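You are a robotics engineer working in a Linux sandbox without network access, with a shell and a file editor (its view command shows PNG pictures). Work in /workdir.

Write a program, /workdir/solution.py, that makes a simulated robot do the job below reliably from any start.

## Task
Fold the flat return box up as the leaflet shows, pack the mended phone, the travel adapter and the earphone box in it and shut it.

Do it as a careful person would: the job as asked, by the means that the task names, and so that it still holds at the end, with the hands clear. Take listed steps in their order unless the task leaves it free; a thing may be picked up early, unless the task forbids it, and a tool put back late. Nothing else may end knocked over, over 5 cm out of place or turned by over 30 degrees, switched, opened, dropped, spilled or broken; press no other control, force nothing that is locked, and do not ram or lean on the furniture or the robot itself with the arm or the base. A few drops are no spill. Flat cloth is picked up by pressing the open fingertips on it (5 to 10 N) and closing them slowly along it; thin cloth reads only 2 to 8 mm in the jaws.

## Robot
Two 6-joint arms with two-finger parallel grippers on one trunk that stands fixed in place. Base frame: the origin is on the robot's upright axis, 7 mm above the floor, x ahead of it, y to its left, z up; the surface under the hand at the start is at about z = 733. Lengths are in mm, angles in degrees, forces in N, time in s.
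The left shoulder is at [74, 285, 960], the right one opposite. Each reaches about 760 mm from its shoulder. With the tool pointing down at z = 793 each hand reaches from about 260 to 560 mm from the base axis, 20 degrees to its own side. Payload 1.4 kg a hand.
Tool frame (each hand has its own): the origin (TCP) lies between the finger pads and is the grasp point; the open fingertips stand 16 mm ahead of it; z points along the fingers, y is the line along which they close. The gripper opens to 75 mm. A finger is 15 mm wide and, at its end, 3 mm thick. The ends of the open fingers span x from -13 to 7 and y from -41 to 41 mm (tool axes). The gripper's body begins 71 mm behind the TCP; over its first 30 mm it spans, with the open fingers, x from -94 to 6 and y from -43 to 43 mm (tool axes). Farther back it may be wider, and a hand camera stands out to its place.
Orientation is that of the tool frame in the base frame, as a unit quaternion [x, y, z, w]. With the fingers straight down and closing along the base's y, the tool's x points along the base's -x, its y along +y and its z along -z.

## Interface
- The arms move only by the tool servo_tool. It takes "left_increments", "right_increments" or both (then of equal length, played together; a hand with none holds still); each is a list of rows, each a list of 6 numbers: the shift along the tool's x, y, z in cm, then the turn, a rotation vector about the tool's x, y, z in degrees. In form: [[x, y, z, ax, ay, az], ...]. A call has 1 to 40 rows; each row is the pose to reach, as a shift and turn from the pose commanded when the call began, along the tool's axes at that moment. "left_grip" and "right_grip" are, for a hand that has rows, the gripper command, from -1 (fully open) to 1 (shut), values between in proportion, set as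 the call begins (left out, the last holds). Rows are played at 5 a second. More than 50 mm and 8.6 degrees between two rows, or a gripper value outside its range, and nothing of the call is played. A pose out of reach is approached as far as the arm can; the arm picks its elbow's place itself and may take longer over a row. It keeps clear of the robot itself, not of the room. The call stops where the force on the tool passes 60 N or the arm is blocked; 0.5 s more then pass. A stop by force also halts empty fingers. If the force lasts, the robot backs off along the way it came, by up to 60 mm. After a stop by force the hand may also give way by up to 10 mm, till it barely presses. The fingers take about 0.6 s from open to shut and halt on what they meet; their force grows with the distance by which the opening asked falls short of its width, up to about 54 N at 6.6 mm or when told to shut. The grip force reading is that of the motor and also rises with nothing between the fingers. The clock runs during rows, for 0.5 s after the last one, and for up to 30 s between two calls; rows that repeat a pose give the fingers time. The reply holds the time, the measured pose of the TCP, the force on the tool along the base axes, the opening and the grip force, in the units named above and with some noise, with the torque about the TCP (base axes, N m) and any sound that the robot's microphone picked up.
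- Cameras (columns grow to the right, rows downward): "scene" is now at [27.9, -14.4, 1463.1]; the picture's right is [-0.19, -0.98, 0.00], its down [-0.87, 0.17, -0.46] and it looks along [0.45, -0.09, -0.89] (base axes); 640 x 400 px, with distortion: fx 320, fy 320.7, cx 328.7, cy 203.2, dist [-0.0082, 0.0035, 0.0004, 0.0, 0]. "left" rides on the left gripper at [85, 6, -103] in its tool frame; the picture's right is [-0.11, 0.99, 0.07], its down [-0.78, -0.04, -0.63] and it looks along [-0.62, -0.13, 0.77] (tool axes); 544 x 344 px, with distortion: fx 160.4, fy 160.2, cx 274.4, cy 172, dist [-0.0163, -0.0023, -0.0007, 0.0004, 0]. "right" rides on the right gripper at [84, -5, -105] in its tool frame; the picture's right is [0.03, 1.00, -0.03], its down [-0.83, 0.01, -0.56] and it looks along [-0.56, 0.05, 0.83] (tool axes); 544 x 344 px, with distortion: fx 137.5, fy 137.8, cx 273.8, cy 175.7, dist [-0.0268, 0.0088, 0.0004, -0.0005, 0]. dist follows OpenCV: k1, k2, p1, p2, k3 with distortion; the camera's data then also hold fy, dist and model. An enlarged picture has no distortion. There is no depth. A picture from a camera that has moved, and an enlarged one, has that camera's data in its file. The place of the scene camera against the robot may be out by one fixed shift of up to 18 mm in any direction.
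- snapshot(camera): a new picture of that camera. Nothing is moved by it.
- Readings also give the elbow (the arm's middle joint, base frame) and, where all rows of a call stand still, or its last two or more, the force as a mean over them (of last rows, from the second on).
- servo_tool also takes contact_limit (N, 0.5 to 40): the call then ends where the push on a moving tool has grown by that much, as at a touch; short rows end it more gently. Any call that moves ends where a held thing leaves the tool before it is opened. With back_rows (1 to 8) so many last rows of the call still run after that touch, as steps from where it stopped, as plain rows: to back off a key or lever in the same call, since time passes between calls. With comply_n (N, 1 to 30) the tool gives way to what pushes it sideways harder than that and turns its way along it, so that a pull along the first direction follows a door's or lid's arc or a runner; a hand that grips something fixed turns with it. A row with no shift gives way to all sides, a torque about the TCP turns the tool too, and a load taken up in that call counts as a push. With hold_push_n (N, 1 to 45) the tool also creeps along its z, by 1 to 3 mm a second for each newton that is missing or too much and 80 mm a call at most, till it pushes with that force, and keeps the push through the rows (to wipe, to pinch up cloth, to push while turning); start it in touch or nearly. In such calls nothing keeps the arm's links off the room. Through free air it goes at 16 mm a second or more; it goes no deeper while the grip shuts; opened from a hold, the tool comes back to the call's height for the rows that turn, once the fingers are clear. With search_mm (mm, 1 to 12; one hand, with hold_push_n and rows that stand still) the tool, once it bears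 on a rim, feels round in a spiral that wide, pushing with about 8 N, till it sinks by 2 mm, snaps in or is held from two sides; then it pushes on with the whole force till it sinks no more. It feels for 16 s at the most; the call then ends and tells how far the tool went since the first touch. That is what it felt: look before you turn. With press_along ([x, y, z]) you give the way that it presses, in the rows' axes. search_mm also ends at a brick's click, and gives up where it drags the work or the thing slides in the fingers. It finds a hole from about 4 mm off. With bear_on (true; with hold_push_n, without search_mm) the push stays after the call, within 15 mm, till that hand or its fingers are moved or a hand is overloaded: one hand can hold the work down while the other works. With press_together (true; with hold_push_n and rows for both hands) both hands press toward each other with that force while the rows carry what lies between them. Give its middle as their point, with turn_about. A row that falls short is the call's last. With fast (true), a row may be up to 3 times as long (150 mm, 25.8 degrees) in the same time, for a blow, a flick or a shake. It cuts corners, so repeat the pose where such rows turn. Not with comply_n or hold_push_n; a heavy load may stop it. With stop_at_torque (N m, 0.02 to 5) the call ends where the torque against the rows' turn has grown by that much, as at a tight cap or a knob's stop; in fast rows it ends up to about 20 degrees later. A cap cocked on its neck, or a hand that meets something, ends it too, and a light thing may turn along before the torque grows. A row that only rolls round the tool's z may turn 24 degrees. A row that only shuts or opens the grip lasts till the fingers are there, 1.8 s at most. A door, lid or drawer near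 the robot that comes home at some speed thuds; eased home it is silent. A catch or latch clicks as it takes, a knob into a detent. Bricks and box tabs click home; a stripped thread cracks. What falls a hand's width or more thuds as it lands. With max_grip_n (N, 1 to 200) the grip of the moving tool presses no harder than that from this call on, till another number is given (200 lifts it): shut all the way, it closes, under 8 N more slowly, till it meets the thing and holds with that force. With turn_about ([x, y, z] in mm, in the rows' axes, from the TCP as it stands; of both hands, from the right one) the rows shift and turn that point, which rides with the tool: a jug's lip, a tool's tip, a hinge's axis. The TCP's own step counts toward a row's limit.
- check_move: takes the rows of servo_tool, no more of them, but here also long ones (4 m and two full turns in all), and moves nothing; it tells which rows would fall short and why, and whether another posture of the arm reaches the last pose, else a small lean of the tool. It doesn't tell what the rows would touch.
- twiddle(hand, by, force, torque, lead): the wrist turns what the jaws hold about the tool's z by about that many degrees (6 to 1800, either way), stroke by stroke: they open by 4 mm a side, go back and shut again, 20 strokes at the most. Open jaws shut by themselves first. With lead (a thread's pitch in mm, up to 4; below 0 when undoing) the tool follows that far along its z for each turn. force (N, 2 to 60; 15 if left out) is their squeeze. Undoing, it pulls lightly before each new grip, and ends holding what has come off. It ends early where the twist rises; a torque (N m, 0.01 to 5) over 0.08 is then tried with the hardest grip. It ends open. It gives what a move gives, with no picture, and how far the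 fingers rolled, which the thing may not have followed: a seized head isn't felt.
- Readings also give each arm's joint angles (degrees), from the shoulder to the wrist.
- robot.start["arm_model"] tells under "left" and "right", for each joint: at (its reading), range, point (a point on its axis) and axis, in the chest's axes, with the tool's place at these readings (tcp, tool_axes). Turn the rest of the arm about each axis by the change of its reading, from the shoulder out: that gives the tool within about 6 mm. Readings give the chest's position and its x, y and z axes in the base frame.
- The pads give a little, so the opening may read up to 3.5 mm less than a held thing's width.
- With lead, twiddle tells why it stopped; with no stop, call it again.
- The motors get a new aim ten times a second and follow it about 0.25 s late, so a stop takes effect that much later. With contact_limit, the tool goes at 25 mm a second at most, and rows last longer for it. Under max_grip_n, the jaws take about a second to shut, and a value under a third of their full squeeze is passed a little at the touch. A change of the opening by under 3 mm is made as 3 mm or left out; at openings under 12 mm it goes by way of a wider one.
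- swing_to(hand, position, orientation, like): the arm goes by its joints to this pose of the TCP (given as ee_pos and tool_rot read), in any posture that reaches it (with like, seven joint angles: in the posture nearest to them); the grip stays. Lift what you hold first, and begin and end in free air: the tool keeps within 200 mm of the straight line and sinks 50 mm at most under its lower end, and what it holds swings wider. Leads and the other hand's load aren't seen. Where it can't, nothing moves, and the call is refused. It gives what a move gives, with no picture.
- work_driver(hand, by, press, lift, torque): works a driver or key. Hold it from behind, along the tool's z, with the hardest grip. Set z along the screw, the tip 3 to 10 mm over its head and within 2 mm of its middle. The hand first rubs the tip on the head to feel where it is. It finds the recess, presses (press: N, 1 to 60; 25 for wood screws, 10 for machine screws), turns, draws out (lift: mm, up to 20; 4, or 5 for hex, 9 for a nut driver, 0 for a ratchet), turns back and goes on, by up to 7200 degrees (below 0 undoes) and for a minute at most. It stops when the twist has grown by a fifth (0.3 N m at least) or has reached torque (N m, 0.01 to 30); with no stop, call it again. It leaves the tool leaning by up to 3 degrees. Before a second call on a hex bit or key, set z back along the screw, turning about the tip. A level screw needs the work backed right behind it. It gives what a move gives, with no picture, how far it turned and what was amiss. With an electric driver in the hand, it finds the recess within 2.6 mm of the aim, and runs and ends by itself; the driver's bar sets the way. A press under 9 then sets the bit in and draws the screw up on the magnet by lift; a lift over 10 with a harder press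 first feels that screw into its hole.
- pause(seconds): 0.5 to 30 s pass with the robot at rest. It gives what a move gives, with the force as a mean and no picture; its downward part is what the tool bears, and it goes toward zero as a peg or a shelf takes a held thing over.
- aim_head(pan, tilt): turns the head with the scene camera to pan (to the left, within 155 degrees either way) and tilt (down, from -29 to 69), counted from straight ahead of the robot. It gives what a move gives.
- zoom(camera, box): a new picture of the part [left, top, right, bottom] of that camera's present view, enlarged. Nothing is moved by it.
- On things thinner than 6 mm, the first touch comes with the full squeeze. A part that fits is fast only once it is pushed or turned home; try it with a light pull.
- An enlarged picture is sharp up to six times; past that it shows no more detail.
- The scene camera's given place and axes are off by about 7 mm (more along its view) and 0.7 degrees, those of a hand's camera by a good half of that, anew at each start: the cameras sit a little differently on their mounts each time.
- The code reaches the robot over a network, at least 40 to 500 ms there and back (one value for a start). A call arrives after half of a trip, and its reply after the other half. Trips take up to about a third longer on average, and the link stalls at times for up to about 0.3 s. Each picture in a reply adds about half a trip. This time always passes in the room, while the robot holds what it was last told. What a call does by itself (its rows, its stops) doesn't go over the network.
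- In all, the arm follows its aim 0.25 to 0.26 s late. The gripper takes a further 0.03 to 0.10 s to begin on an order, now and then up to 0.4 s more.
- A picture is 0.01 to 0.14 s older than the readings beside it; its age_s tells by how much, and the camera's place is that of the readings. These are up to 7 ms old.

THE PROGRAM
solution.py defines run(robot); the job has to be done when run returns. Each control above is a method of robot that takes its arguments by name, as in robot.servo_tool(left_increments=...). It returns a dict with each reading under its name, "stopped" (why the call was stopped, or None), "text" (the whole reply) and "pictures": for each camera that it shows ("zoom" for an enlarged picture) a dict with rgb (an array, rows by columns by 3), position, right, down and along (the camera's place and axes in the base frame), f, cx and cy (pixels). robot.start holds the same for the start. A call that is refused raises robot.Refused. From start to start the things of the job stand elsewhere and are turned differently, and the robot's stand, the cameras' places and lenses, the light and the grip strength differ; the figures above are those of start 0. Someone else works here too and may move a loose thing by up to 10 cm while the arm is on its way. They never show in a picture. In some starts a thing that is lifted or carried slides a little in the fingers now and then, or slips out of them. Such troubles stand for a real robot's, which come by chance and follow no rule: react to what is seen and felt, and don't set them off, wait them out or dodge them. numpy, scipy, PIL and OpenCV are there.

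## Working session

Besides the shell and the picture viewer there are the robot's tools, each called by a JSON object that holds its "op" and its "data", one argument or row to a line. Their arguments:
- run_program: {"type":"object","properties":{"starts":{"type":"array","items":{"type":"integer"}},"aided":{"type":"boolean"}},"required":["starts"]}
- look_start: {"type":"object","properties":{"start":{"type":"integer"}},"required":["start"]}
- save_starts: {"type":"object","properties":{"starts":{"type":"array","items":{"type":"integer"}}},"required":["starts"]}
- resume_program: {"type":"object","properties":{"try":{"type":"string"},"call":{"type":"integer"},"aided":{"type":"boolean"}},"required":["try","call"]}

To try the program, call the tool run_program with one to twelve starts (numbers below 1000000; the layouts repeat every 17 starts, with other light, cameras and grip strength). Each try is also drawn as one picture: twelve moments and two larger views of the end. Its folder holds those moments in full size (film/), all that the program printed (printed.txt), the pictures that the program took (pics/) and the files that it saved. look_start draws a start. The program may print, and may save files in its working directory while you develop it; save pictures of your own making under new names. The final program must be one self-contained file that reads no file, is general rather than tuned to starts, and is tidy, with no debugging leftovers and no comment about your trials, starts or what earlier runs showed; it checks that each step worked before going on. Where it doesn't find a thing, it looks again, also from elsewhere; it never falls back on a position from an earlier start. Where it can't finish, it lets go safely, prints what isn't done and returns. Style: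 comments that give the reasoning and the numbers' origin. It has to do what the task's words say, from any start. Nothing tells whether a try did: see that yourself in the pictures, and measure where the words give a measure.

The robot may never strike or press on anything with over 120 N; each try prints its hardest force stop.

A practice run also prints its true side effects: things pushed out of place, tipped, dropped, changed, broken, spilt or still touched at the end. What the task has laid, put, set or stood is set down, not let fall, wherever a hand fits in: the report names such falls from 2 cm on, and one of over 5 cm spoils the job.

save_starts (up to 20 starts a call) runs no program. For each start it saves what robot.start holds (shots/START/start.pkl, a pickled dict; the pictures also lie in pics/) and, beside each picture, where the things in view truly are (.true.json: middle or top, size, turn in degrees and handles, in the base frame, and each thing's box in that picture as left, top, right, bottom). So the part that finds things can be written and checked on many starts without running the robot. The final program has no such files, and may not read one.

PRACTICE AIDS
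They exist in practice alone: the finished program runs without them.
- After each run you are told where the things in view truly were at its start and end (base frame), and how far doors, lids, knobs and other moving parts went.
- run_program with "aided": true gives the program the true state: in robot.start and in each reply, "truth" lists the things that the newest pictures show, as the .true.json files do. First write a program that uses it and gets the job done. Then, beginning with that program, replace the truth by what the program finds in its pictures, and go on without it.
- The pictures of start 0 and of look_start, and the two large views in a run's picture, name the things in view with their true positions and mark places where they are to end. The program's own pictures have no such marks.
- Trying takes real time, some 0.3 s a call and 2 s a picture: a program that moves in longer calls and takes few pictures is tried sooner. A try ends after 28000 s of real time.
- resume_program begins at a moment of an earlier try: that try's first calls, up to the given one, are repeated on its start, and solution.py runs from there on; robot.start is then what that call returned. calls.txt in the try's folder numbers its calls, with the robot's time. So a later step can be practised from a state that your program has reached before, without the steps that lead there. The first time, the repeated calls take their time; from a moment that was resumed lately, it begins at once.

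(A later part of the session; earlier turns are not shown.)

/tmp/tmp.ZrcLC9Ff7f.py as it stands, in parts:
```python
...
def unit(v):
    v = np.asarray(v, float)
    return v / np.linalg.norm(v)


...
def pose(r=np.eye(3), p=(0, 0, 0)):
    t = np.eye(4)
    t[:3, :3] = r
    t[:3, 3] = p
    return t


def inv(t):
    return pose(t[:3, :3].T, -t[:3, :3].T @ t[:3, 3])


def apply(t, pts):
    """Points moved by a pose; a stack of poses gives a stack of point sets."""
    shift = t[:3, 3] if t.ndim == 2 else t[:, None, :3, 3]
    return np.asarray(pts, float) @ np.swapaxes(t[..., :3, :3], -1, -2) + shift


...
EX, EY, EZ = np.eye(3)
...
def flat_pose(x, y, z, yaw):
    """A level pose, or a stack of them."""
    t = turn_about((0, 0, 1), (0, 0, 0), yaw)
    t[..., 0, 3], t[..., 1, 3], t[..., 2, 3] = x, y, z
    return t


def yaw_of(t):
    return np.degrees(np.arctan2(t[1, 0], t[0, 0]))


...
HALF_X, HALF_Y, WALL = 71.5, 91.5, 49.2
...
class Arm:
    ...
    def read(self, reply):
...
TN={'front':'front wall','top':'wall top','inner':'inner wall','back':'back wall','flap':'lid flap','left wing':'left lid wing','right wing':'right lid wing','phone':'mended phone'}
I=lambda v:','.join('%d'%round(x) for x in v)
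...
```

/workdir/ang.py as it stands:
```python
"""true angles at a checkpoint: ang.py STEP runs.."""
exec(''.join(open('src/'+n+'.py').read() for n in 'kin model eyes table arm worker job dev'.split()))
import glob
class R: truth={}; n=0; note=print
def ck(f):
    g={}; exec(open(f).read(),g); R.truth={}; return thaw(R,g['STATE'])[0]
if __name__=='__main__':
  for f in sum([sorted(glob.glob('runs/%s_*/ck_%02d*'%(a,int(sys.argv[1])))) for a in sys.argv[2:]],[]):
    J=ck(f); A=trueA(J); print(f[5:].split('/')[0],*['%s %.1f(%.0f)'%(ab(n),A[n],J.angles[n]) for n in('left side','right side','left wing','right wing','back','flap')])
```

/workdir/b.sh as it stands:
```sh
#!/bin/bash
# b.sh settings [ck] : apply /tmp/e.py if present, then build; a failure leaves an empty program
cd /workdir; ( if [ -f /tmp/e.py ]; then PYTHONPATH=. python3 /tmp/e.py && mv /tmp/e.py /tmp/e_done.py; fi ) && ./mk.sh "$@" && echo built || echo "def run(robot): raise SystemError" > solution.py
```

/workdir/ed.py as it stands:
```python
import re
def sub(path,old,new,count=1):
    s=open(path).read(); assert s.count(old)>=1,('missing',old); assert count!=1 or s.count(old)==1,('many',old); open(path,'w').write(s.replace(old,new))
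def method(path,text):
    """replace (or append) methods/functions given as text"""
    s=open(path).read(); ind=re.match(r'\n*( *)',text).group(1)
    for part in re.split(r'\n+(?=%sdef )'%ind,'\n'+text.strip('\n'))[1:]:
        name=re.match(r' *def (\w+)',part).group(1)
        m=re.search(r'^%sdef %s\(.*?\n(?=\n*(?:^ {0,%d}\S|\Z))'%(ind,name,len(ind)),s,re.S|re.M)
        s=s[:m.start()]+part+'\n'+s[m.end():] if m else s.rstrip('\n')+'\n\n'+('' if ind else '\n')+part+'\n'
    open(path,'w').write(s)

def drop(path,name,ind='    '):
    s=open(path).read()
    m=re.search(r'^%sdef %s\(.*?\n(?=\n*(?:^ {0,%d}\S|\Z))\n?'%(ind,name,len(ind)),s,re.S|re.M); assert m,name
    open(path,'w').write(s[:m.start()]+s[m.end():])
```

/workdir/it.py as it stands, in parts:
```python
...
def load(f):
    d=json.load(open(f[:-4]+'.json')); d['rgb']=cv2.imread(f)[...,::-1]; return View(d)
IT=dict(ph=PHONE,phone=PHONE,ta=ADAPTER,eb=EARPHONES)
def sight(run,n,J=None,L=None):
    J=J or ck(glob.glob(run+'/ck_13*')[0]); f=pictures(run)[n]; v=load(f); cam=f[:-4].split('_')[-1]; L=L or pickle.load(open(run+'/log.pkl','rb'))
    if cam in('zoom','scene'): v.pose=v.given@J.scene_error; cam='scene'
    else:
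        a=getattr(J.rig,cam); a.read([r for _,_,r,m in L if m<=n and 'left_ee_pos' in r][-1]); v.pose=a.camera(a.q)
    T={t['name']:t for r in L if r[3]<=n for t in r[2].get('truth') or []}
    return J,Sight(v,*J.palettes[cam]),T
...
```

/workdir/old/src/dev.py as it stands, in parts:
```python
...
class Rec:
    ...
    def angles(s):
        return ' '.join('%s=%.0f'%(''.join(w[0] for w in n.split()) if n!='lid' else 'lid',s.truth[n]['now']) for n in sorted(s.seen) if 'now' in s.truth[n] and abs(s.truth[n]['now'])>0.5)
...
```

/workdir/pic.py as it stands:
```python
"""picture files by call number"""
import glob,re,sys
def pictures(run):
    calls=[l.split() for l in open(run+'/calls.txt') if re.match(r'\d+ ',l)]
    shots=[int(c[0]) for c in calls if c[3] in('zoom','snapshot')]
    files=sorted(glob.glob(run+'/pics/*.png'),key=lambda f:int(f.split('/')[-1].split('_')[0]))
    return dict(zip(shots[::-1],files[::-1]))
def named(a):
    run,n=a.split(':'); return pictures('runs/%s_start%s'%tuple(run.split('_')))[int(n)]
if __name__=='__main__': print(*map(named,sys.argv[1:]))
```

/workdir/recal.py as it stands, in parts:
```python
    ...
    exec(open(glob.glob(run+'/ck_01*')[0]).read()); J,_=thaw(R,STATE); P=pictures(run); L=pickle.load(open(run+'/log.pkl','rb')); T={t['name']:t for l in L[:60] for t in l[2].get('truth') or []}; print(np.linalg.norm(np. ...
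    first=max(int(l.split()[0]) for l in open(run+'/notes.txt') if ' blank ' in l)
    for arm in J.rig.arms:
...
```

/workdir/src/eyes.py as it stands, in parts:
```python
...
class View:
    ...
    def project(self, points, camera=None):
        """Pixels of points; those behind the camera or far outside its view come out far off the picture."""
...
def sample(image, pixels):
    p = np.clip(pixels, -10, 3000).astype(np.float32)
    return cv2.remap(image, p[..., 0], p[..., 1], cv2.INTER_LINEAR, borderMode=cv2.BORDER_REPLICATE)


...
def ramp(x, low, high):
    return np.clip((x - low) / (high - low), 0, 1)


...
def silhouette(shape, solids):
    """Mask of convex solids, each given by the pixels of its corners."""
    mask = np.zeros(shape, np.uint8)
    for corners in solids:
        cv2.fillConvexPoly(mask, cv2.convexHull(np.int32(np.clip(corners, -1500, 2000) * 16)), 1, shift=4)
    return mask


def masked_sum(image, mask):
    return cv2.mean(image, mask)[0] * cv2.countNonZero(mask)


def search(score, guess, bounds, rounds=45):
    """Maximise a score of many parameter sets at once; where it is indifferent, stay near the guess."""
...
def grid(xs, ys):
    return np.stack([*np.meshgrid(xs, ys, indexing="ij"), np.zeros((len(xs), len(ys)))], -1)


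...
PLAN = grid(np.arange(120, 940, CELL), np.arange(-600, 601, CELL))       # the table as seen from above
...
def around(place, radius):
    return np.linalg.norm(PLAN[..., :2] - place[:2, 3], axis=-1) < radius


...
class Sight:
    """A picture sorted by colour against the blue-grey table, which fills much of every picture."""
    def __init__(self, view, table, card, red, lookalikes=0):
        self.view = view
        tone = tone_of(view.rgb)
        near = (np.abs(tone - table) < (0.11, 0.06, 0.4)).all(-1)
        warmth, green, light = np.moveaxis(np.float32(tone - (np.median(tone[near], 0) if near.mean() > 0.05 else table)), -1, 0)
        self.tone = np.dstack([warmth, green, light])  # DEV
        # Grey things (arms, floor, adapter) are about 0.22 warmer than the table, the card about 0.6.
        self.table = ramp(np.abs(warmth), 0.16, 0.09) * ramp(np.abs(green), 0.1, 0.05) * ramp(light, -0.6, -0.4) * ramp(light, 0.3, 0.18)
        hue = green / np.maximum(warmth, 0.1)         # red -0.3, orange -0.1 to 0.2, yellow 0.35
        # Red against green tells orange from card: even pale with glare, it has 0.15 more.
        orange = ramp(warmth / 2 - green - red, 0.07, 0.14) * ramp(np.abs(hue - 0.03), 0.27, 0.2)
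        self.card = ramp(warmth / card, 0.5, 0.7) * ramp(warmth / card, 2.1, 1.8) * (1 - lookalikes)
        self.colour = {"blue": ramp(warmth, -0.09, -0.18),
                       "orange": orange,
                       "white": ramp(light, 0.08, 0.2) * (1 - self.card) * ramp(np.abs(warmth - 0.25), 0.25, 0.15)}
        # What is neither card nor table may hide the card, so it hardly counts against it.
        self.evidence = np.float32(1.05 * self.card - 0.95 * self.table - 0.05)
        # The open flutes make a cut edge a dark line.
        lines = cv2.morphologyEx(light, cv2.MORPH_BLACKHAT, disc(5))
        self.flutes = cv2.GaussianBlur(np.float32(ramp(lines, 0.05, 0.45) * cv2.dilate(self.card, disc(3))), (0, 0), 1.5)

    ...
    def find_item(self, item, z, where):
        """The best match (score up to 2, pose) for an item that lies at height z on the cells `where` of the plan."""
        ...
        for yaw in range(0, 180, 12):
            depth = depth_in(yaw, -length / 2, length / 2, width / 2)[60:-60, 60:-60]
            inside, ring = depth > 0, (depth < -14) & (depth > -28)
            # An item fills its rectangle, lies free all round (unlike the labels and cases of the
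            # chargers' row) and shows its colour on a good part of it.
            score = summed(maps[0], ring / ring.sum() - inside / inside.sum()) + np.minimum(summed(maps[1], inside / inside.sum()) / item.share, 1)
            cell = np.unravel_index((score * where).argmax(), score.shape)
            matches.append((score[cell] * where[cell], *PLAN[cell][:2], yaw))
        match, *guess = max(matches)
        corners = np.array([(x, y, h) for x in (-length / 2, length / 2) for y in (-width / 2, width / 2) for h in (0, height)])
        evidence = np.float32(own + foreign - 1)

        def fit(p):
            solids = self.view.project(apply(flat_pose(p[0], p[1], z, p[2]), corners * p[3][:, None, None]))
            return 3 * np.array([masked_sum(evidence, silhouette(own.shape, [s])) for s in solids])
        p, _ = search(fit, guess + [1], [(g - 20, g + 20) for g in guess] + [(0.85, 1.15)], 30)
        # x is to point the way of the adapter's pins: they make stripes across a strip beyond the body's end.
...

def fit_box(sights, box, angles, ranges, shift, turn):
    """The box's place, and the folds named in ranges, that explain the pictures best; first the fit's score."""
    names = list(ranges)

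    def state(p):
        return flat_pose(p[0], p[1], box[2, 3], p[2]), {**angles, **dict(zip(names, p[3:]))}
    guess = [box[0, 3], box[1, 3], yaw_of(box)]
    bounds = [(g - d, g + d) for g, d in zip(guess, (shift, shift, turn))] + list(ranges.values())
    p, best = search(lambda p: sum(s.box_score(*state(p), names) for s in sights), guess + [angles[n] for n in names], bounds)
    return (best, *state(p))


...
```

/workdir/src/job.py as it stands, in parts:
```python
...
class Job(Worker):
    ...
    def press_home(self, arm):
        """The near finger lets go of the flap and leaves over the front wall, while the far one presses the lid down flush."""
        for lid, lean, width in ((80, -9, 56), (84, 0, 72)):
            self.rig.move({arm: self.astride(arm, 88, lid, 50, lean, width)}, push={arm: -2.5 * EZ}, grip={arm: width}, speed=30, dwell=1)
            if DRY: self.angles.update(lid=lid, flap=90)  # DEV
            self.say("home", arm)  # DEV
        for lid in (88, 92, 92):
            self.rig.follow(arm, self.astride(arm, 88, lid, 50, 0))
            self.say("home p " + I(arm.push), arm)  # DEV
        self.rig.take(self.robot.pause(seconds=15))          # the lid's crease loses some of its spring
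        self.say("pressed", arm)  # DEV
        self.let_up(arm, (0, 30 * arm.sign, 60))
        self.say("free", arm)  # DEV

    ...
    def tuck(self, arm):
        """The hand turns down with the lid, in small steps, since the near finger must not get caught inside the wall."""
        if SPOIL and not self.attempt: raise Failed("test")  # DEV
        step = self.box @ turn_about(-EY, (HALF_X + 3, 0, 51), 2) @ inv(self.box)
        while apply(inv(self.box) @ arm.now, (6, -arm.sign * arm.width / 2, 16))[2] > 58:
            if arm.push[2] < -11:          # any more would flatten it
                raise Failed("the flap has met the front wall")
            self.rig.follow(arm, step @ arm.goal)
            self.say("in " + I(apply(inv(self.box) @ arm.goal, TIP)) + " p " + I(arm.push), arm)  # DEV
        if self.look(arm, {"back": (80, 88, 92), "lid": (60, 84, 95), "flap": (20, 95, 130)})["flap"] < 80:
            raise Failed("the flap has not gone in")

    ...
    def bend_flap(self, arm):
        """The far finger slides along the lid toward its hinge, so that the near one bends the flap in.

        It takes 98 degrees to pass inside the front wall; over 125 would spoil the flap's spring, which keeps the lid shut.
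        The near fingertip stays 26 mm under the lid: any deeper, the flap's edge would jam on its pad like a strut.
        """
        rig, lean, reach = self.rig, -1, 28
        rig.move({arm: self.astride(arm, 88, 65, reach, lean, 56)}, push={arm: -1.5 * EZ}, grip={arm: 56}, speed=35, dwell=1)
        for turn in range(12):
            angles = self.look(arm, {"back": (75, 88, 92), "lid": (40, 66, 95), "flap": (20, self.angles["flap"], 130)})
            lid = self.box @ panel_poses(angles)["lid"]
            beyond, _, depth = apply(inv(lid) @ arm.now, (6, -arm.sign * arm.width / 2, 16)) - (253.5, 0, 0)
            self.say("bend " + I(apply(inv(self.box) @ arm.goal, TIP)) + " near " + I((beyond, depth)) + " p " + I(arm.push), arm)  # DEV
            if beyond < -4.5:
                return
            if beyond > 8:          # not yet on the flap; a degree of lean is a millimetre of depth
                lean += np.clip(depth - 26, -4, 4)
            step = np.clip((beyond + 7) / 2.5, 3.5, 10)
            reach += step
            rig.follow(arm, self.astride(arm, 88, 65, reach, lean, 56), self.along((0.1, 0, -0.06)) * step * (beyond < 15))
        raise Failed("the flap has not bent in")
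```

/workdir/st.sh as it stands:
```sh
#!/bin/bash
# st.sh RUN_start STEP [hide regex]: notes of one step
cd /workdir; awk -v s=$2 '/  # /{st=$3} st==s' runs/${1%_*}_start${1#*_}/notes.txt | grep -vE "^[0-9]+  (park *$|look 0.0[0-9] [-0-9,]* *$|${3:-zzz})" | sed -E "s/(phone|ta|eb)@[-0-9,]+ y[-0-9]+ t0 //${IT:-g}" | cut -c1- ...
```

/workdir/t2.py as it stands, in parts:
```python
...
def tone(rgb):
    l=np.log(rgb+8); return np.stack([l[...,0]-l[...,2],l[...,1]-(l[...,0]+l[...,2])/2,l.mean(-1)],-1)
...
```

{"op": "resume_program", "data": {
  "try": "runs/103_start57",
  "call": 424,
  "aided": true
}}

```text
start 57: the program ran to its end; ended at 1200 s after 72 calls; force stops 0; side effects: none; picture: runs/108_start57/film.png
truly, at the start (base frame, mm): flat return box middle [432.0, -137.0, 743.0], turned -69.0 degrees; mended phone middle [506.0, 188.0, 749.0], turned -26.0 degrees; flat return box inside top [433.0, -136.0, 744.0], turned -69.0 degrees; travel adapter middle [682.0, -329.0, 753.0], turned 2.0 degrees; earphone box middle [479.0, -406.0, 752.0], turned 35.0 degrees; flat return box right front ear middle [383.0, -280.0, 743.0], turned to -0.0 degrees (shut 90.0, open 0.0); flat return box left front ear middle [299.0, -64.0, 743.0], turned to -0.0 degrees (shut 90.0, open 0.0); flat return box wall top middle [316.0, -182.0, 743.0], turned to -0.0 degrees (shut 90.0, open 0.0); flat return box front wall middle [342.0, -172.0, 743.0], turned to -0.0 degrees (shut 90.0, open 0.0); flat return box inner wall middle [290.0, -192.0, 743.0], turned to -0.0 degrees (shut 90.0, open 0.0); flat return box left side middle [390.0, -29.0, 743.0], turned to 0.0 degrees (shut 90.0, open 0.0); flat return box right side middle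 [474.0, -245.0, 743.0], turned to 0.0 degrees (shut 90.0, open 0.0); flat return box left back ear middle [479.0, 6.0, 743.0], turned to 0.0 degrees (shut 90.0, open 0.0); flat return box right back ear middle [563.0, -211.0, 743.0], turned to 0.0 degrees (shut 90.0, open 0.0); flat return box back wall middle [522.0, -102.0, 743.0], turned to -0.0 degrees (shut 90.0, open 0.0); flat return box left lid wing middle [571.0, 30.0, 743.0], turned to 0.0 degrees (shut 90.0, open 0.0)
truly, at the end (base frame, mm): flat return box middle [404.0, -11.0, 743.0], turned -89.0 degrees; earphone box middle [385.0, -57.0, 755.0], turned 91.0 degrees; blue charging lead middle [388.0, 312.0, 745.0]; green charging lead middle [441.0, 387.0, 743.0]; wide blue plug middle [485.0, 333.0, 746.0], turned -92.0 degrees; narrow blue plug middle [498.0, 301.0, 745.0], turned -78.0 degrees; wide green plug middle [495.0, 477.0, 746.0], turned -58.0 degrees; flat return box left side middle [403.0, 80.0, 767.0], turned to 91.4 degrees (shut 90.0, open 0.0); flat return box left lid wing middle [406.0, 75.0, 780.0], turned to 94.3 degrees (shut 90.0, open 0.0); flat return box right side middle [406.0, -103.0, 767.0], turned to 89.9 degrees (shut 90.0, open 0.0); narrow green plug middle [563.0, 410.0, 745.0], turned -55.0 degrees; flat return box right lid wing middle [408.0, -96.0, 780.0], turned to 94.9 degrees (shut 90.0, open 0.0); flat return box wall top middle [336.0, -12.0, 792.0], turned to 92.3 degrees (shut 90.0, open 0.0); flat return box lid flap middle [344.0, -12.0, 785.0], turned to 90.8 degrees (shut 90.0, open 0.0); flat return box front wall middle [332.0, -12.0, 767.0], turned to 89.4 degrees (shut 90.0, open 0.0); flat return box inner wall middle [339.0, -12.0, 767.0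], turned to 86.8 degrees (shut 90.0, open 0.0)
truly, parts that move: flat return box right front ear turns from 90 (shut) to 0 (open) degrees: -0 at the start, -0 to 89.6 on the way, 89.6 at the end; flat return box left front ear turns from 90 (shut) to 0 (open) degrees: -0 at the start, -0 to -0 on the way, -0 at the end; flat return box wall top turns from 90 (shut) to 0 (open) degrees: -0 at the start, -0 to 92.4 on the way, 92.3 at the end; flat return box front wall turns from 90 (shut) to 0 (open) degrees: -0 at the start, -0 to 89.4 on the way, 89.4 at the end; flat return box inner wall turns from 90 (shut) to 0 (open) degrees: -0 at the start, -0 to 86.8 on the way, 86.8 at the end; flat return box left side turns from 90 (shut) to 0 (open) degrees: 0 at the start, 0 to 91.4 on the way, 91.4 at the end; flat return box right side turns from 90 (shut) to 0 (open) degrees: 0 at the start, 0 to 90 on the way, 89.9 at the end; flat return box left back ear turns from 90 (shut) to 0 (open) degrees: 0 at the start, 0 to 90 on the way, 89.5 at the end
```

```bash
cd /workdir && ./st.sh 108_57 16 | tail -n +7
```

```text
443  stop r 79,25,4 F -1,0,12 flap=54 rbe=90 BOX -3,1,-1 
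446  look 0.01 0,-1,1 back 90/88 lid 67/67 flap 64/65
446  bend -29,12,103 near 12,19 p 0,0,-2 l -39,18,96 F 0,0,1 w56 back=88 lid=67 flap=65 
451  look 0.03 -1,-1,1 back 88/87 lid 69/68 flap 62/65
451  bend -41,18,98 near 14,23 p 1,0,0 l -42,21,95 F 1,1,0 w56 
454 LOOK! 0.03 0,0,1 back 86/85 lid 71/71 flap 21/70
454  bend -40,19,92 near 11,24 p 1,0,-1 l -39,20,93 F -1,0,1 w56 back=85 lid=71 flap=70 
458 LOOK! 0.02 1,0,0 back 85/85 lid 72/72 flap 20/87
458  bend -31,18,88 near 2,28 p 2,0,-1 l -32,20,87 F -4,1,2 w56 flap=87 
463 LOOK! 0.03 0,0,0 back 86/85 lid 72/71 flap 20/99
463  bend -23,18,86 near -4,28 p 3,0,-1 l -26,19,84 F -3,1,1 w57 flap=99 
468 LOOK! 0.03 0,0,0 back 85/85 lid 71/71 flap 116/106
468  bend -20,17,85 near -8,29 p 4,-1,-2 l -22,19,84 F -5,3,1 w57 flap=106 
471  in -22,17,81 p 3,-1,0 l -19,19,82 F -2,0,0 w57 flap=115 
473  in -23,17,78 p 3,-1,-1 l -21,17,79 F -1,1,0 w57 lid=74 
474  in -24,17,75 p 3,-1,-1 l -22,16,76 F -1,2,0 w56 
476  in -24,17,71 p 3,-2,-1 l -23,17,73 F -1,0,1 w56 lid=76 
477  in -25,18,68 p 3,-2,-1 l -24,17,69 F -2,0,1 w56 flap=112 
479  look 0.01 1,0,0 back 87/86 lid 76/78 flap 119/112
480  home l -33,17,69 F 0,0,2 w56 lid=80 flap=93 
481  home l -37,18,67 F 0,0,0 w72 lid=84 
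484  home p -1,0,-1 l -42,19,60 F 1,0,2 w72 back=88 lid=87 BOX -3,1,0 ta@-19,53,16 y91 t3 
485  home p -1,0,-1 l -45,19,56 F 1,0,3 w72 lw=94 BOX -3,1,0 ta@-19,58,20 y91 t27 
486  home p -1,0,-1 l -45,19,55 F 1,1,3 w72 lid=89 BOX -3,1,0 
487  pressed l -45,19,55 F 1,0,2 w72 BOX -3,1,0 
488  free l -46,49,114 F 1,-1,-1 w72 lid=87 BOX -3,1,0 
490  park BOX -3,1,0 
493 LOOK! 0.01 0,0,0 back 87/87 lid 89/87 flap 70/91
493 DONE
496  end 
```

```bash
cd /workdir && IT=9 ./st.sh 103_57 14; IT=9 ./st.sh 103_59 14 | grep -E "ta"; cat it.py; grep -h -A12 '"travel adapter"' shots/0/pics/*scene*.true.json | tr -d ' \n' | cut -c1-400
```

```text
366  # 14 pack 417,-3,0
370  scene ta 1.98 1,3,1
371  closer ta 1.96 -2,-4,2
373  hand ta 1.94 -2,3,-5
377  at item r 269,-305,7 F -2,0,1 w54 
378  grip r 269,-305,7 F -3,0,0 w38 ta@269,-303,12 y1 t0 
379  carry r 269,-305,42 F -1,-1,-1 w38 ta@268,-303,42 y1 t0 
380  carry r 266,-305,47 F 0,0,0 w38 ta@265,-303,48 y1 t1 
381  carry r -32,-306,63 F 1,-1,-1 w38 ta@-30,-306,66 y94 t15 
382  carry r -20,51,75 F -1,-2,0 w38 ta@-21,50,76 y95 t15 
384  carry r -21,50,74 F -3,-1,0 w38 
387  low r -20,51,20 F -2,-1,0 w38 ta@-22,50,22 y94 t15 
389  down r -19,55,14 F 0,-2,6 w38 ta@-20,53,18 y93 t13 
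391  out r -18,55,79 F 0,0,0 w45 ta@-21,52,14 y92 t0 
395  in box ta 1.72 -24,8,78
347  scene ta 1.98 12,1,0
348  closer ta 1.97 13,2,0
350  hand ta 1.97 11,-3,0
353  grip r 75,-316,5 F 0,1,1 w37 ta@76,-303,12 y76 t0 
354  carry r 76,-316,43 F 0,-1,-1 w37 ta@78,-303,50 y76 t0 
355  carry r 72,-315,47 F 0,0,-2 w37 ta@74,-302,52 y76 t1 
357  carry r -32,-315,64 F 2,0,-1 w37 ta@-32,-328,70 y-90 t1 
358  carry r -22,51,72 F -2,-3,-1 w37 ta@-23,36,76 y-90 t1 
360  carry r -22,51,73 F -3,-1,0 w37 ta@-23,36,78 y-90 t1 
366  low r -18,51,20 F 0,1,-1 w37 ta@-20,36,24 y-90 t0 
368  down r -21,49,10 F -1,-1,4 w37 ta@-22,34,14 y-90 t0 
374  in box ta 1.74 9,-5,-4
"""it.py run:call:item ... picture, classes, and the fit"""
from ang import *
from pic import pictures
import json
def load(f):
    d=json.load(open(f[:-4]+'.json')); d['rgb']=cv2.imread(f)[...,::-1]; return View(d)
IT=dict(ph=PHONE,phone=PHONE,ta=ADAPTER,eb=EARPHONES)
def sight(run,n,J=None,L=None):
    J=J or ck(glob.glob(run+'/ck_13*')[0]); f=pictures(run)[n]; v=load(f); cam=f[:-4].split('_')[-1]; L=L or pickle.load(open(run+'/log.pkl','rb'))
    if cam in('zoom','scene'): v.pose=v.given@J.scene_error; cam='scene'
    else:
        a=getattr(J.rig,cam); a.read([r for _,_,r,m in L if m<=n and 'left_ee_pos' in r][-1]); v.pose=a.camera(a.q)
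    T={t['name']:t for r in L if r[3]<=n for t in r[2].get('truth') or []}
    return J,Sight(v,*J.palettes[cam]),T
if __name__=='__main__':
  ims=[]
  for a in sys.argv[1:]:
    run,n,it=a.split(':'); run='runs/%s_start%s'%tuple(run.split('_')); it=IT[it]; J,s,T=sight(run,int(n)); t=T[TN.get(it.name,it.name)]; c=apply(J.W,t['centre'])
    m,p=s.find_item(it,J.box[2,3],around(pose(p=c),30)); print(a,'%.2f'%m,I(apply(inv(p),c)[:2]),round((yaw_of(p)-t['yaw']+90)%180-90))
    im=np.ascontiguousarray(np.uint8(s.view.rgb[...,::-1])); cl=np.uint8(255*np.dstack([s.table,s.card,s.colour[it.colour]])); l,w,h=it.size
    cv2.polylines(im,[np.int32(s.view.project(apply(p,[(l/2,w/2,h),(l/2,-w/2,h),(-l/2,-w/2,h),(-l/2,w/2,h)])))],True,(0,0,255),1)
    px=s.view.project(c+70*np.r_[np.eye(3),-np.eye(3)]); r=int(np.ptp(px,axis=0).max()); u=tuple(map(float,s.view.project(c)))
    ims.append(np.vstack([cv2.resize(cv2.getRectSubPix(x,(r,r),u),(250,250),interpolation=cv2.INTER_CUBIC) for x in(im,cl)]))
  cv2.imwrite('pics/a.png',np.hstack(ims))
{"time_s":0.0,"things":[{"name":"flatreturnbox","centre":[382.0,5.0,735.0],"size":[183.0,143.0,3.0],"yaw":-134.0,"tilt":0,"foot_top_z":[733.0,736.0],"box":[249,181,343,250]},{"name":"mendedphone","centre":[324.0,227.0,742.0],"size":[107.0,45.0,18.0],"yaw":143.0,"tilt":0,"foot_top_z":[733.0,751.0],"box":[184,221,226,269]},{"name":"flatreturnboxinside","top":[383.0,3.0,736.0],"size":[156.0,106.0],"y
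```

```bash
cd /workdir && python3 it.py 103_57:371:ta 103_57:373:ta 103_57:395:ta 103_59:348:ta 103_59:350:ta 103_59:374:ta 103_52:338:ta; python3 - <<'EOF'
import json,glob
for n in range(17):
    T={t['name']:t for f in glob.glob(f'/workdir/shots/{n}/pics/*.true.json') for t in json.load(open(f))['things']}
    print(n,*[f"{k[:3]} {[int(v) for v in T[k]['centre'][:2]]} {[int(v) for v in T[k]['size']]} y{int(T[k]['yaw'])}"+(' TILT' if T[k]['tilt'] else '') for k in('mended phone','travel adapter','earphone box') if k in T])
EOF
```

```text
103_57:371:ta 1.96 -2,-4 2
103_57:373:ta 1.94 -2,3 -5
103_57:395:ta 1.72 9,11 0
103_59:348:ta 1.97 13,2 0
103_59:350:ta 1.98 11,-4 1
103_59:374:ta 1.74 10,-7 -4
103_52:338:ta 1.96 2,7 -75
0 men [324, 227] [107, 45, 18] y143 tra [528, -341] [67, 37, 23] y60 ear [386, -300] [65, 45, 19] y-143
1 men [352, 131] [118, 49, 18] y75 tra [547, -345] [64, 36, 22] y-109 ear [257, -358] [66, 45, 21] y-44
2 men [441, 160] [108, 45, 18] y-11 tra [414, -424] [61, 34, 21] y-8 ear [538, -420] [68, 47, 21] y22
3 men [499, 194] [117, 49, 18] y14 tra [326, -303] [68, 38, 23] y145 ear [449, -251] [68, 47, 22] y-85
4 men [517, 209] [106, 45, 17] y-16 tra [469, -274] [68, 38, 23] y77 ear [380, -263] [61, 42, 20] y-22
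5 men [567, 168] [108, 45, 18] y152 tra [549, -271] [67, 37, 23] y-110 ear [350, -296] [63, 43, 20] y165
6 men [506, 188] [108, 45, 16] y-26 tra [682, -329] [68, 38, 23] y2 ear [479, -406] [62, 42, 21] y35
7 men [503, 202] [105, 44, 17] y167 tra [687, -179] [62, 34, 21] y-153 ear [605, -236] [60, 41, 20] y-75
8 men [455, 188] [118, 50, 18] y-151 tra [500, -334] [68, 38, 23] y76 ear [405, -290] [65, 45, 19] y10
9 men [354, 244] [117, 49, 16] y-31 tra [520, -229] [67, 37, 23] y150 ear [326, -193] [68, 46, 21] y164
10 men [362, 169] [104, 43, 17] y157 tra [319, -244] [60, 33, 20] y-5 ear [388, -363] [64, 44, 21] y171
11 men [589, 217] [110, 46, 18] y-1 tra [514, -287] [63, 35, 21] y-6 ear [317, -340] [61, 42, 20] y3
12 men [294, 243] [108, 45, 16] y-109 tra [595, -258] [64, 36, 22] y-102 ear [371, -306] [65, 45, 19] y121
13 men [381, 206] [108, 45, 16] y-147 tra [469, -325] [68, 38, 23] y67 ear [300, -314] [67, 46, 19] y157
14 men [350, 209] [105, 44, 17] y-97 tra [457, -282] [62, 35, 21] y-129 ear [609, -266] [65, 44, 22] y-168
15 men [547, 120] [116, 49, 16] y-163 tra [264, -360] [66, 37, 22] y-36 ear [386, -351] [63, 43, 20] y-15
16 men [368, 223] [113, 48, 18] y71 tra [338, -320] [62, 34, 21] y169 ear [522, -320] [66, 45, 20] y-131
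```

View /workdir/pics/a.png

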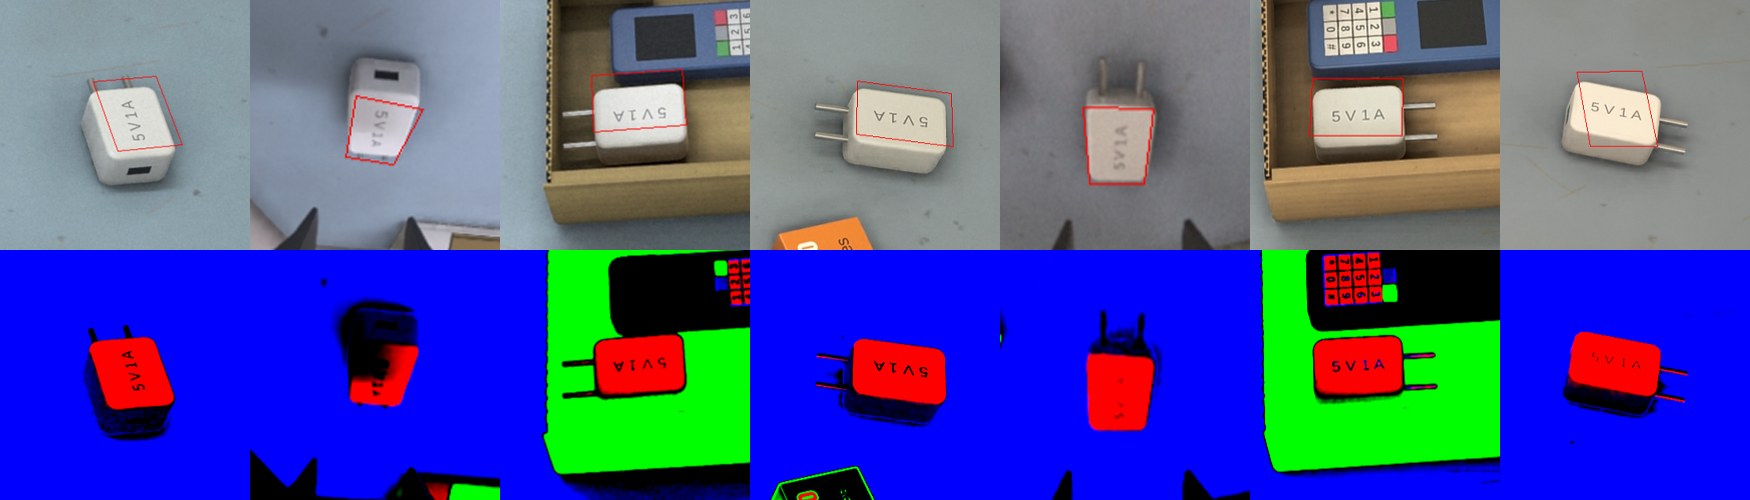

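```bash
cd /workdir && cat > mkitems.py <<'EOF'
from it import *
out=[]
for run in sorted(glob.glob('runs/*')):
    try: L=open(run+'/notes.txt').read()
    except: continue
    hits=re.findall(r'^(\d+)  (closer|hand|in box) (phone|ta|eb) ',L,re.M)
    if not hits: continue
    cks=glob.glob(run+'/ck_1[3-6]*')
    try: J=ck(cks[0]); log=pickle.load(open(run+'/log.pkl','rb'))
    except Exception as e: print(run,'skip',repr(e)[:40]); continue
    for n,kind,it in hits:
        try:
            _,s,T=sight(run,int(n),J,log); t=T[TN.get(IT[it].name,IT[it].name)]
        except Exception as e: print(run,n,repr(e)[:50]); break
        f=pictures(run)[int(n)]; cam=f[:-4].split('_')[-1].replace('zoom','scene')
        out.append(dict(id=run[5:].replace('start','')+':'+n,kind=kind,it=it,f=f,pose=s.view.pose,pal=J.palettes[cam],c=apply(J.W,t['centre']),yaw=t['yaw']+yaw_of(J.W),size=t['size'],tilt=t['tilt'],box=J.box))
pickle.dump(out,open('items.pkl','wb'))
from collections import Counter; print(Counter((o['kind'],o['it']) for o in out), len({o['id'].split(':')[0].split('_')[1] for o in out}))
EOF
python3 mkitems.py; ls *.pkl *.py | tr '\n' ' '
```

```text
runs/075_start21 341 TypeError("Sight.__init__() missing 1 required pos
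runs/076_start21 341 TypeError("Sight.__init__() missing 1 required pos
runs/077_start21 skip IndexError('list index out of range')
runs/078_start21 364 TypeError("Sight.__init__() missing 1 required pos
runs/092_start39 300 TypeError("Sight.__init__() missing 1 required pos
Counter({('hand', 'ta'): 16, ('in box', 'ta'): 16, ('hand', 'phone'): 13, ('in box', 'phone'): 13, ('in box', 'eb'): 11, ('hand', 'eb'): 9, ('closer', 'ta'): 8, ('closer', 'phone'): 5, ('closer', 'eb'): 3}) 11
an1.py ang.py cal1.py cal2.py cal3.py cal4.py cal5.py dry.py ed.py f.py f2.py geo.py it.py items.pkl lay.py lg.py lk.py lk2.py mkitems.py mont.py mv.py off.py ortho.py pic.py q.py reach.py recal.py scan.py side.py solution.py stops.py t.py t1.py t2.py t3.py t4.py t5.py t6.py tips.py tr.py 
```

```bash
cd /workdir && cat > ev.py <<'EOF'
"""ev.py [filter] : item fits on stored pictures; worst go to pics/a.png"""
from it import *
from multiprocessing import Pool
D=[o for o in pickle.load(open('items.pkl','rb')) if eval(sys.argv[1] if sys.argv[1:] else '1',dict(o)) and o['tilt']<8]
def one(o):
    v=load(o['f']); v.pose=o['pose']; s=Sight(v,*o['pal']); it=IT[o['it']]; z=o['box'][2,3]+3*(o['kind']=='in box')
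    where=(np.abs(apply(inv(o['box']),PLAN)[...,:2])<(HALF_X,HALF_Y)).all(-1) if o['kind']=='in box' else around(pose(p=o['c']),30)
    t0=time.process_time(); m,p=s.find_item(it,z,where); t0=time.process_time()-t0
    true=flat_pose(*o['c'][:2],z,o['yaw'])@pose(p=(-it.pins/2*o['size'][0]/65,0,0)); d=inv(true)@p; y=yaw_of(d); y=y if it.pins else (y+90)%180-90
    im=np.ascontiguousarray(np.uint8(v.rgb[...,::-1])); cl=np.uint8(255*np.dstack([s.table,s.card,s.colour[it.colour]])); l,w,h=it.size
    cv2.polylines(im,[np.int32(v.project(apply(p,[(l/2,w/2,h),(l/2+it.pins/3,0,h),(l/2,-w/2,h),(-l/2,-w/2,h),(-l/2,w/2,h)])))],True,(0,0,255),1)
    c=o['c']; px=v.project(c+65*np.r_[np.eye(3),-np.eye(3)]); r=min(600,int(np.ptp(px,axis=0).max())); u=tuple(map(float,v.project(c)))
    return m,d[0,3],d[1,3],y,t0,np.vstack([cv2.resize(cv2.getRectSubPix(x,(r,r),u),(190,190),interpolation=cv2.INTER_CUBIC) for x in(im,cl)])
cv2.setNumThreads(1)
Rs=Pool(2).map(one,D)
for k in sorted({(o['it'],o['kind']) for o in D}):
    a=np.array([r[:5] for r,o in zip(Rs,D) if (o['it'],o['kind'])==k]); flip=np.abs(a[:,3])>90; a[:,3]=(a[:,3]+90)%180-90
    print(*k,len(a),'min match %.2f'%a[:,0].min(),'mean',I(a[:,1:4].mean(0)),'rms',np.round(np.sqrt((a[:,1:4]**2).mean(0)),1),'max',I(np.abs(a[:,1:4]).max(0)),'flips',flip.sum(),'t %.1f'%a[:,4].mean())
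bad=sorted(zip(Rs,D),key=lambda x:-max(abs(x[0][1]),abs(x[0][2]),abs(x[0][3]) if x[1]['kind']!='hand' else abs((x[0][3]+90)%180-90)))[:8]
print(*[o['id']+' '+I(r[1:4]) for r,o in bad],sep=' | '); cv2.imwrite('pics/a.png',np.hstack([r[5] for r,o in bad]))
EOF
python3 ev.py
cat > /tmp/e.py <<'EOF'
from ed import *
s=open('src/eyes.py').read()
a=s.index("        match, *guess = max(matches)"); b=s.index("def fit_box")
s=s[:a]+'''        match, x, y, yaw = max(matches)
        _, place = max((self.fit_block(item, np.float32(own + foreign - 1), (x, y, z, yaw + turn)) for turn in (0, 90)), key=lambda fit: fit[0])
        return match, max((place, place @ flat_pose(0, 0, 0, 180)), key=lambda way: self.pins_ahead(item, way))

    def fit_block(self, item, evidence, guess):
        """Score and pose of the block that covers most of the evidence and whose top's rim lies on edges of the picture."""
        half = np.array(item.size) * (0.5, 0.5, 1)
        corners = np.array(list(product((-1, 1), (-1, 1), (0, 1)))) * half
        out = np.repeat([EX, -EX, EY, -EY], 9, 0)
        rim = (out + np.cross(EZ, out) * np.tile(np.linspace(-0.8, 0.8, 9), 4)[:, None] + EZ) * half
        x, y, z, yaw = guess
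        area = cv2.countNonZero(silhouette(evidence.shape, [self.view.project(apply(flat_pose(*guess), corners))])) + 1

        def score(p):
            def pixels(points):
                return self.view.project(apply(flat_pose(p[0], p[1], z, p[2]), points * p[3][:, None, None]))
            covered = np.array([masked_sum(evidence, silhouette(evidence.shape, [solid])) for solid in pixels(corners)])
            step = sample(self.tone, pixels(rim + 1.5 * out)) - sample(self.tone, pixels(rim - 2.5 * out))
            return 2000 * (covered / area + ramp(np.linalg.norm(step, axis=-1), 0.04, 0.3).mean(1))
        p, best = search(score, (x, y, yaw, 1), [(x - 20, x + 20), (y - 20, y + 20), (yaw - 50, yaw + 50), (0.9, 1.1)], 35)
        return best, flat_pose(p[0], p[1], z, p[2])

    def pins_ahead(self, item, place):
        """The adapter's pins make stripes beyond its +x end. When its body hides them, the dark socket in the other end shows."""
        def light(points):
            return sample(self.tone[..., 2], self.view.project(apply(place, points + item.size[2] / 2 * EZ)))
        end = item.size[0] / 2
        profile = np.median(light(grid(end + np.arange(7, 17), np.arange(-14, 14.5, 0.5))), 0)
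        stripes = np.abs(2 * profile[6:-6] - profile[:-12] - profile[12:]).mean()
        socket = light(grid([-end], (-11, 0, 11)))[0] @ (0.5, -1, 0.5)
        return stripes + 0.2 * max(socket, 0) * (unit(apply(inv(place), self.view.pose[:3, 3]))[0] < -0.3)


'''+s[b:]
s=s.replace("self.tone = np.dstack([warmth, green, light])  # DEV","self.tone = np.dstack([warmth, green, light])")
open('src/eyes.py','w').write(s)
sub('src/job.py','for lid in (88, 92, 92)','for lid in (88, 94, 94)')
sub('src/job.py','"flap": (20, self.angles["flap"], 130)','"flap": (45, self.angles["flap"], 130)')
sub('src/job.py','"flap": (20, 95, 130)','"flap": (45, 105, 130)')
EOF
./b.sh ""; python3 ev.py
```

```text
eb closer 3 min match 1.91 mean 0,-1,0 rms [1.9 1.5 0.5] max 2,2,1 flips 0 t 0.4
eb hand 9 min match 1.59 mean -1,-1,0 rms [3.1 2.2 0.6] max 5,4,1 flips 0 t 0.4
eb in box 11 min match 0.99 mean 2,-3,-22 rms [ 5.2  6.3 43.3] max 12,16,89 flips 0 t 0.4
phone closer 5 min match 1.88 mean 1,0,0 rms [1.4 1.  0.4] max 2,1,1 flips 0 t 0.4
phone hand 13 min match 1.73 mean 1,0,0 rms [3.8 1.3 0.5] max 7,3,1 flips 0 t 0.3
phone in box 13 min match 0.40 mean -10,18,6 rms [17.2 57.1 39.7] max 35,196,84 flips 0 t 0.4
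ta closer 8 min match 1.78 mean 4,-2,-51 rms [ 4.8  5.3 64.6] max 9,10,90 flips 3 t 0.4
ta hand 16 min match 1.72 mean 2,0,-11 rms [ 3.7  3.5 31.2] max 9,8,88 flips 4 t 0.4
ta in box 16 min match 0.39 mean -5,-7,2 rms [ 48.9 170.   31.4] max 121,361,83 flips 5 t 0.4
103_52:358 -121,-361,14 | 103_52:372 -121,-361,14 | 103_61:427 67,317,176 | 103_61:441 67,316,176 | 101_61:396 -23,196,-4 | 103_57:371 9,-4,-179 | 101_61:430 1,-7,-133 | 103_57:395 -2,-21,-102
built
eb closer 3 min match 1.91 mean 0,-1,0 rms [1.7 1.3 0.4] max 2,2,1 flips 0 t 0.8
eb hand 9 min match 1.59 mean -1,-1,0 rms [3.5 2.2 0.7] max 6,4,1 flips 0 t 0.7
eb in box 11 min match 0.99 mean 0,-1,0 rms [0.5 1.7 0.6] max 1,2,1 flips 0 t 0.8
phone closer 5 min match 1.88 mean 1,0,0 rms [1.5 1.1 0.4] max 2,1,1 flips 0 t 0.8
phone hand 13 min match 1.73 mean 2,0,0 rms [5.  1.4 0.4] max 9,3,1 flips 0 t 0.7
phone in box 13 min match 0.40 mean -9,18,8 rms [17.5 57.4 33.9] max 41,196,90 flips 0 t 0.8
ta closer 8 min match 1.78 mean 3,0,0 rms [3.  1.9 0.7] max 5,4,1 flips 0 t 0.8
ta hand 16 min match 1.72 mean 1,0,1 rms [2.4 1.9 1.4] max 6,3,4 flips 1 t 0.7
ta in box 16 min match 0.39 mean -5,-6,-9 rms [ 48.9 168.3  31.9] max 121,361,90 flips 2 t 0.8
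103_52:358 -121,-361,14 | 103_52:372 -121,-361,14 | 103_61:441 67,311,90 | 103_61:427 67,310,91 | 101_61:396 -23,196,-3 | 103_59:343 -36,31,90 | 094_21:315 -41,-34,70 | 103_52:333 -22,47,-46
```

View /workdir/pics/a.png

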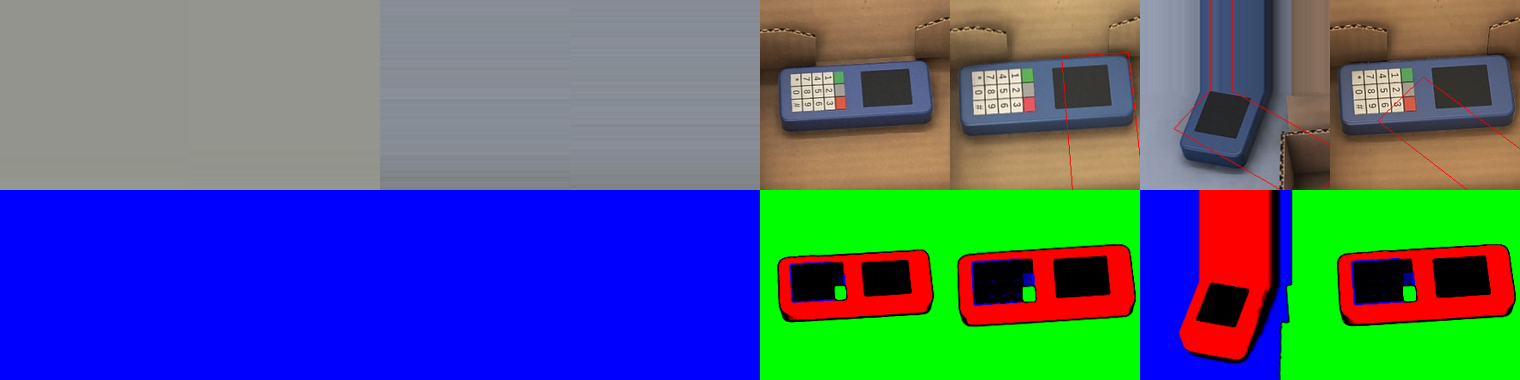

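```bash
cd /workdir && ls /tmp/e.py 2>&1; grep -c "def fit_block" src/eyes.py solution.py; sed -i "s/tilt=t\['tilt'\],box=J.box))/tilt=t['tilt'],box=[l['box'] for l in pickle.load(open(run+'\/looks.pkl','rb')) if l['n']<=int(n)][-1]))/" mkitems.py && python3 mkitems.py | tail -1 && python3 ev.py "kind!='in box' or abs(c[1]-box[1,3])<100"
```

```text
ls: cannot access '/tmp/e.py': No such file or directory
src/eyes.py:1
solution.py:1
Counter({('hand', 'ta'): 16, ('in box', 'ta'): 16, ('hand', 'phone'): 13, ('in box', 'phone'): 13, ('in box', 'eb'): 11, ('hand', 'eb'): 9, ('closer', 'ta'): 8, ('closer', 'phone'): 5, ('closer', 'eb'): 3}) 11
eb closer 3 min match 1.91 mean 0,-1,0 rms [1.7 1.3 0.4] max 2,2,1 flips 0 t 0.8
eb hand 9 min match 1.59 mean -1,-1,0 rms [3.5 2.2 0.7] max 6,4,1 flips 0 t 0.6
eb in box 11 min match 0.99 mean 0,-1,0 rms [0.6 1.7 0.6] max 1,2,1 flips 0 t 0.8
phone closer 5 min match 1.88 mean 1,0,0 rms [1.5 1.1 0.4] max 2,1,1 flips 0 t 0.9
phone hand 13 min match 1.73 mean 2,0,0 rms [5.  1.4 0.4] max 9,3,1 flips 0 t 0.6
phone in box 12 min match 1.84 mean 0,0,0 rms [0.4 0.6 0.4] max 1,1,1 flips 0 t 0.8
ta closer 8 min match 1.78 mean 3,0,0 rms [3.  1.9 0.7] max 5,4,1 flips 0 t 0.8
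ta hand 16 min match 1.72 mean 1,0,1 rms [2.4 1.9 1.4] max 6,3,4 flips 1 t 0.6
ta in box 12 min match 1.59 mean 2,0,0 rms [2.2 1.5 1.3] max 3,2,3 flips 0 t 0.8
103_61:380 9,-1,0 | 094_27:392 9,2,0 | 101_61:371 8,1,0 | 103_57:339 -6,-1,1 | 103_59:381 -6,0,0 | 103_58:349 6,1,-1 | 094_39:379 6,0,0 | 101_66:390 -5,-2,0
```

View /workdir/pics/a.png

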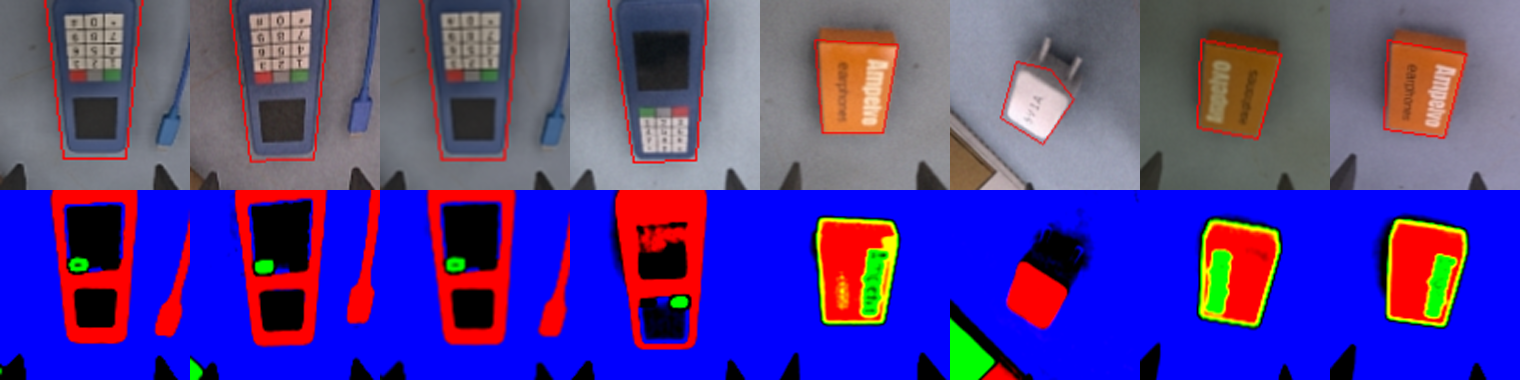

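```bash
cd /workdir && cat > ev2.py <<'EOF'
from it import *
D=[o for o in pickle.load(open('items.pkl','rb')) if o['kind']=='in box' and abs(o['c'][1]-o['box'][1,3])<100]
res={}
for o in D:
    v=load(o['f']); v.pose=o['pose']; s=Sight(v,*o['pal']); z=o['box'][2,3]+3
    where=(np.abs(apply(inv(o['box']),PLAN)[...,:2])<(HALF_X,HALF_Y)).all(-1)
    if o['it']=='eb' and sys.argv[1:]:
        top=sample(s.tone,v.project(apply(flat_pose(*o['c'][:2],z+20,o['yaw']),grid(np.arange(-25,25),np.arange(-17,17))))); fl=sample(s.tone,v.project(apply(o['box'],grid(np.arange(20,50),np.arange(-80,-62))+3*EZ)))
        print(o['id'],'top',np.round(np.median(top,(0,1)),2),'floor',np.round(np.median(fl,(0,1)),2),'pal',np.round(o['pal'][1:],2),'card light',np.round(np.percentile(s.tone[...,2][s.card>.9],(50,90)),2))
    for k in {'phone':('phone','ta','eb'),'ta':('ta','eb'),'eb':('eb','ta','phone')}[o['it']]:
        res.setdefault((k,'present' if k==o['it'] or o['it']=='eb' else 'absent'),[]).append(s.find_item(IT[k],z,where)[0])
for k,a in sorted(res.items()): print(*k,np.round(np.sort(a)[:4] if k[1]=='present' else np.sort(a)[-4:],2))
EOF
python3 ev2.py 1
```

```text
094_21:397 top [ 0.78 -0.07 -0.04] floor [ 0.54  0.01 -0.39] pal [0.54 0.24] card light [-0.52 -0.18]
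094_27:476 top [ 0.71 -0.06  0.16] floor [ 0.57  0.02 -0.21] pal [0.57 0.25] card light [-0.34  0.  ]
094_35:378 top [0.87 0.   0.11] floor [ 0.56  0.05 -0.27] pal [0.58 0.23] card light [-0.37 -0.01]
094_39:404 top [ 0.8   0.03 -0.02] floor [ 0.62  0.09 -0.4 ] pal [0.63 0.22] card light [-0.44 -0.12]
101_61:457 top [ 0.89 -0.06  0.07] floor [ 0.71  0.04 -0.27] pal [0.69 0.28] card light [-0.4  -0.06]
101_66:411 top [ 0.91  0.02 -0.01] floor [ 0.63  0.07 -0.34] pal [0.61 0.22] card light [-0.45 -0.13]
103_57:424 top [ 0.58 -0.03  0.15] floor [ 0.61  0.06 -0.4 ] pal [0.6  0.22] card light [-0.53 -0.18]
103_58:402 top [ 0.55 -0.01  0.05] floor [ 0.58  0.07 -0.45] pal [0.56 0.21] card light [-0.66 -0.29]
103_58:404 top [ 0.55 -0.01  0.05] floor [ 0.58  0.07 -0.44] pal [0.56 0.21] card light [-0.66 -0.29]
103_58:429 top [ 0.54 -0.01  0.04] floor [ 0.58  0.07 -0.48] pal [0.56 0.21] card light [-0.67 -0.3 ]
103_59:398 top [ 0.74 -0.03  0.1 ] floor [ 0.6   0.03 -0.3 ] pal [0.58 0.24] card light [-0.33 -0.02]
eb absent [0.86 0.86 0.87 0.88]
eb present [0.99 0.99 0.99 1.42]
phone present [1.75 1.75 1.75 1.79]
ta absent [0.89 0.89 0.9  0.9 ]
ta present [1.56 1.58 1.59 1.63]
```

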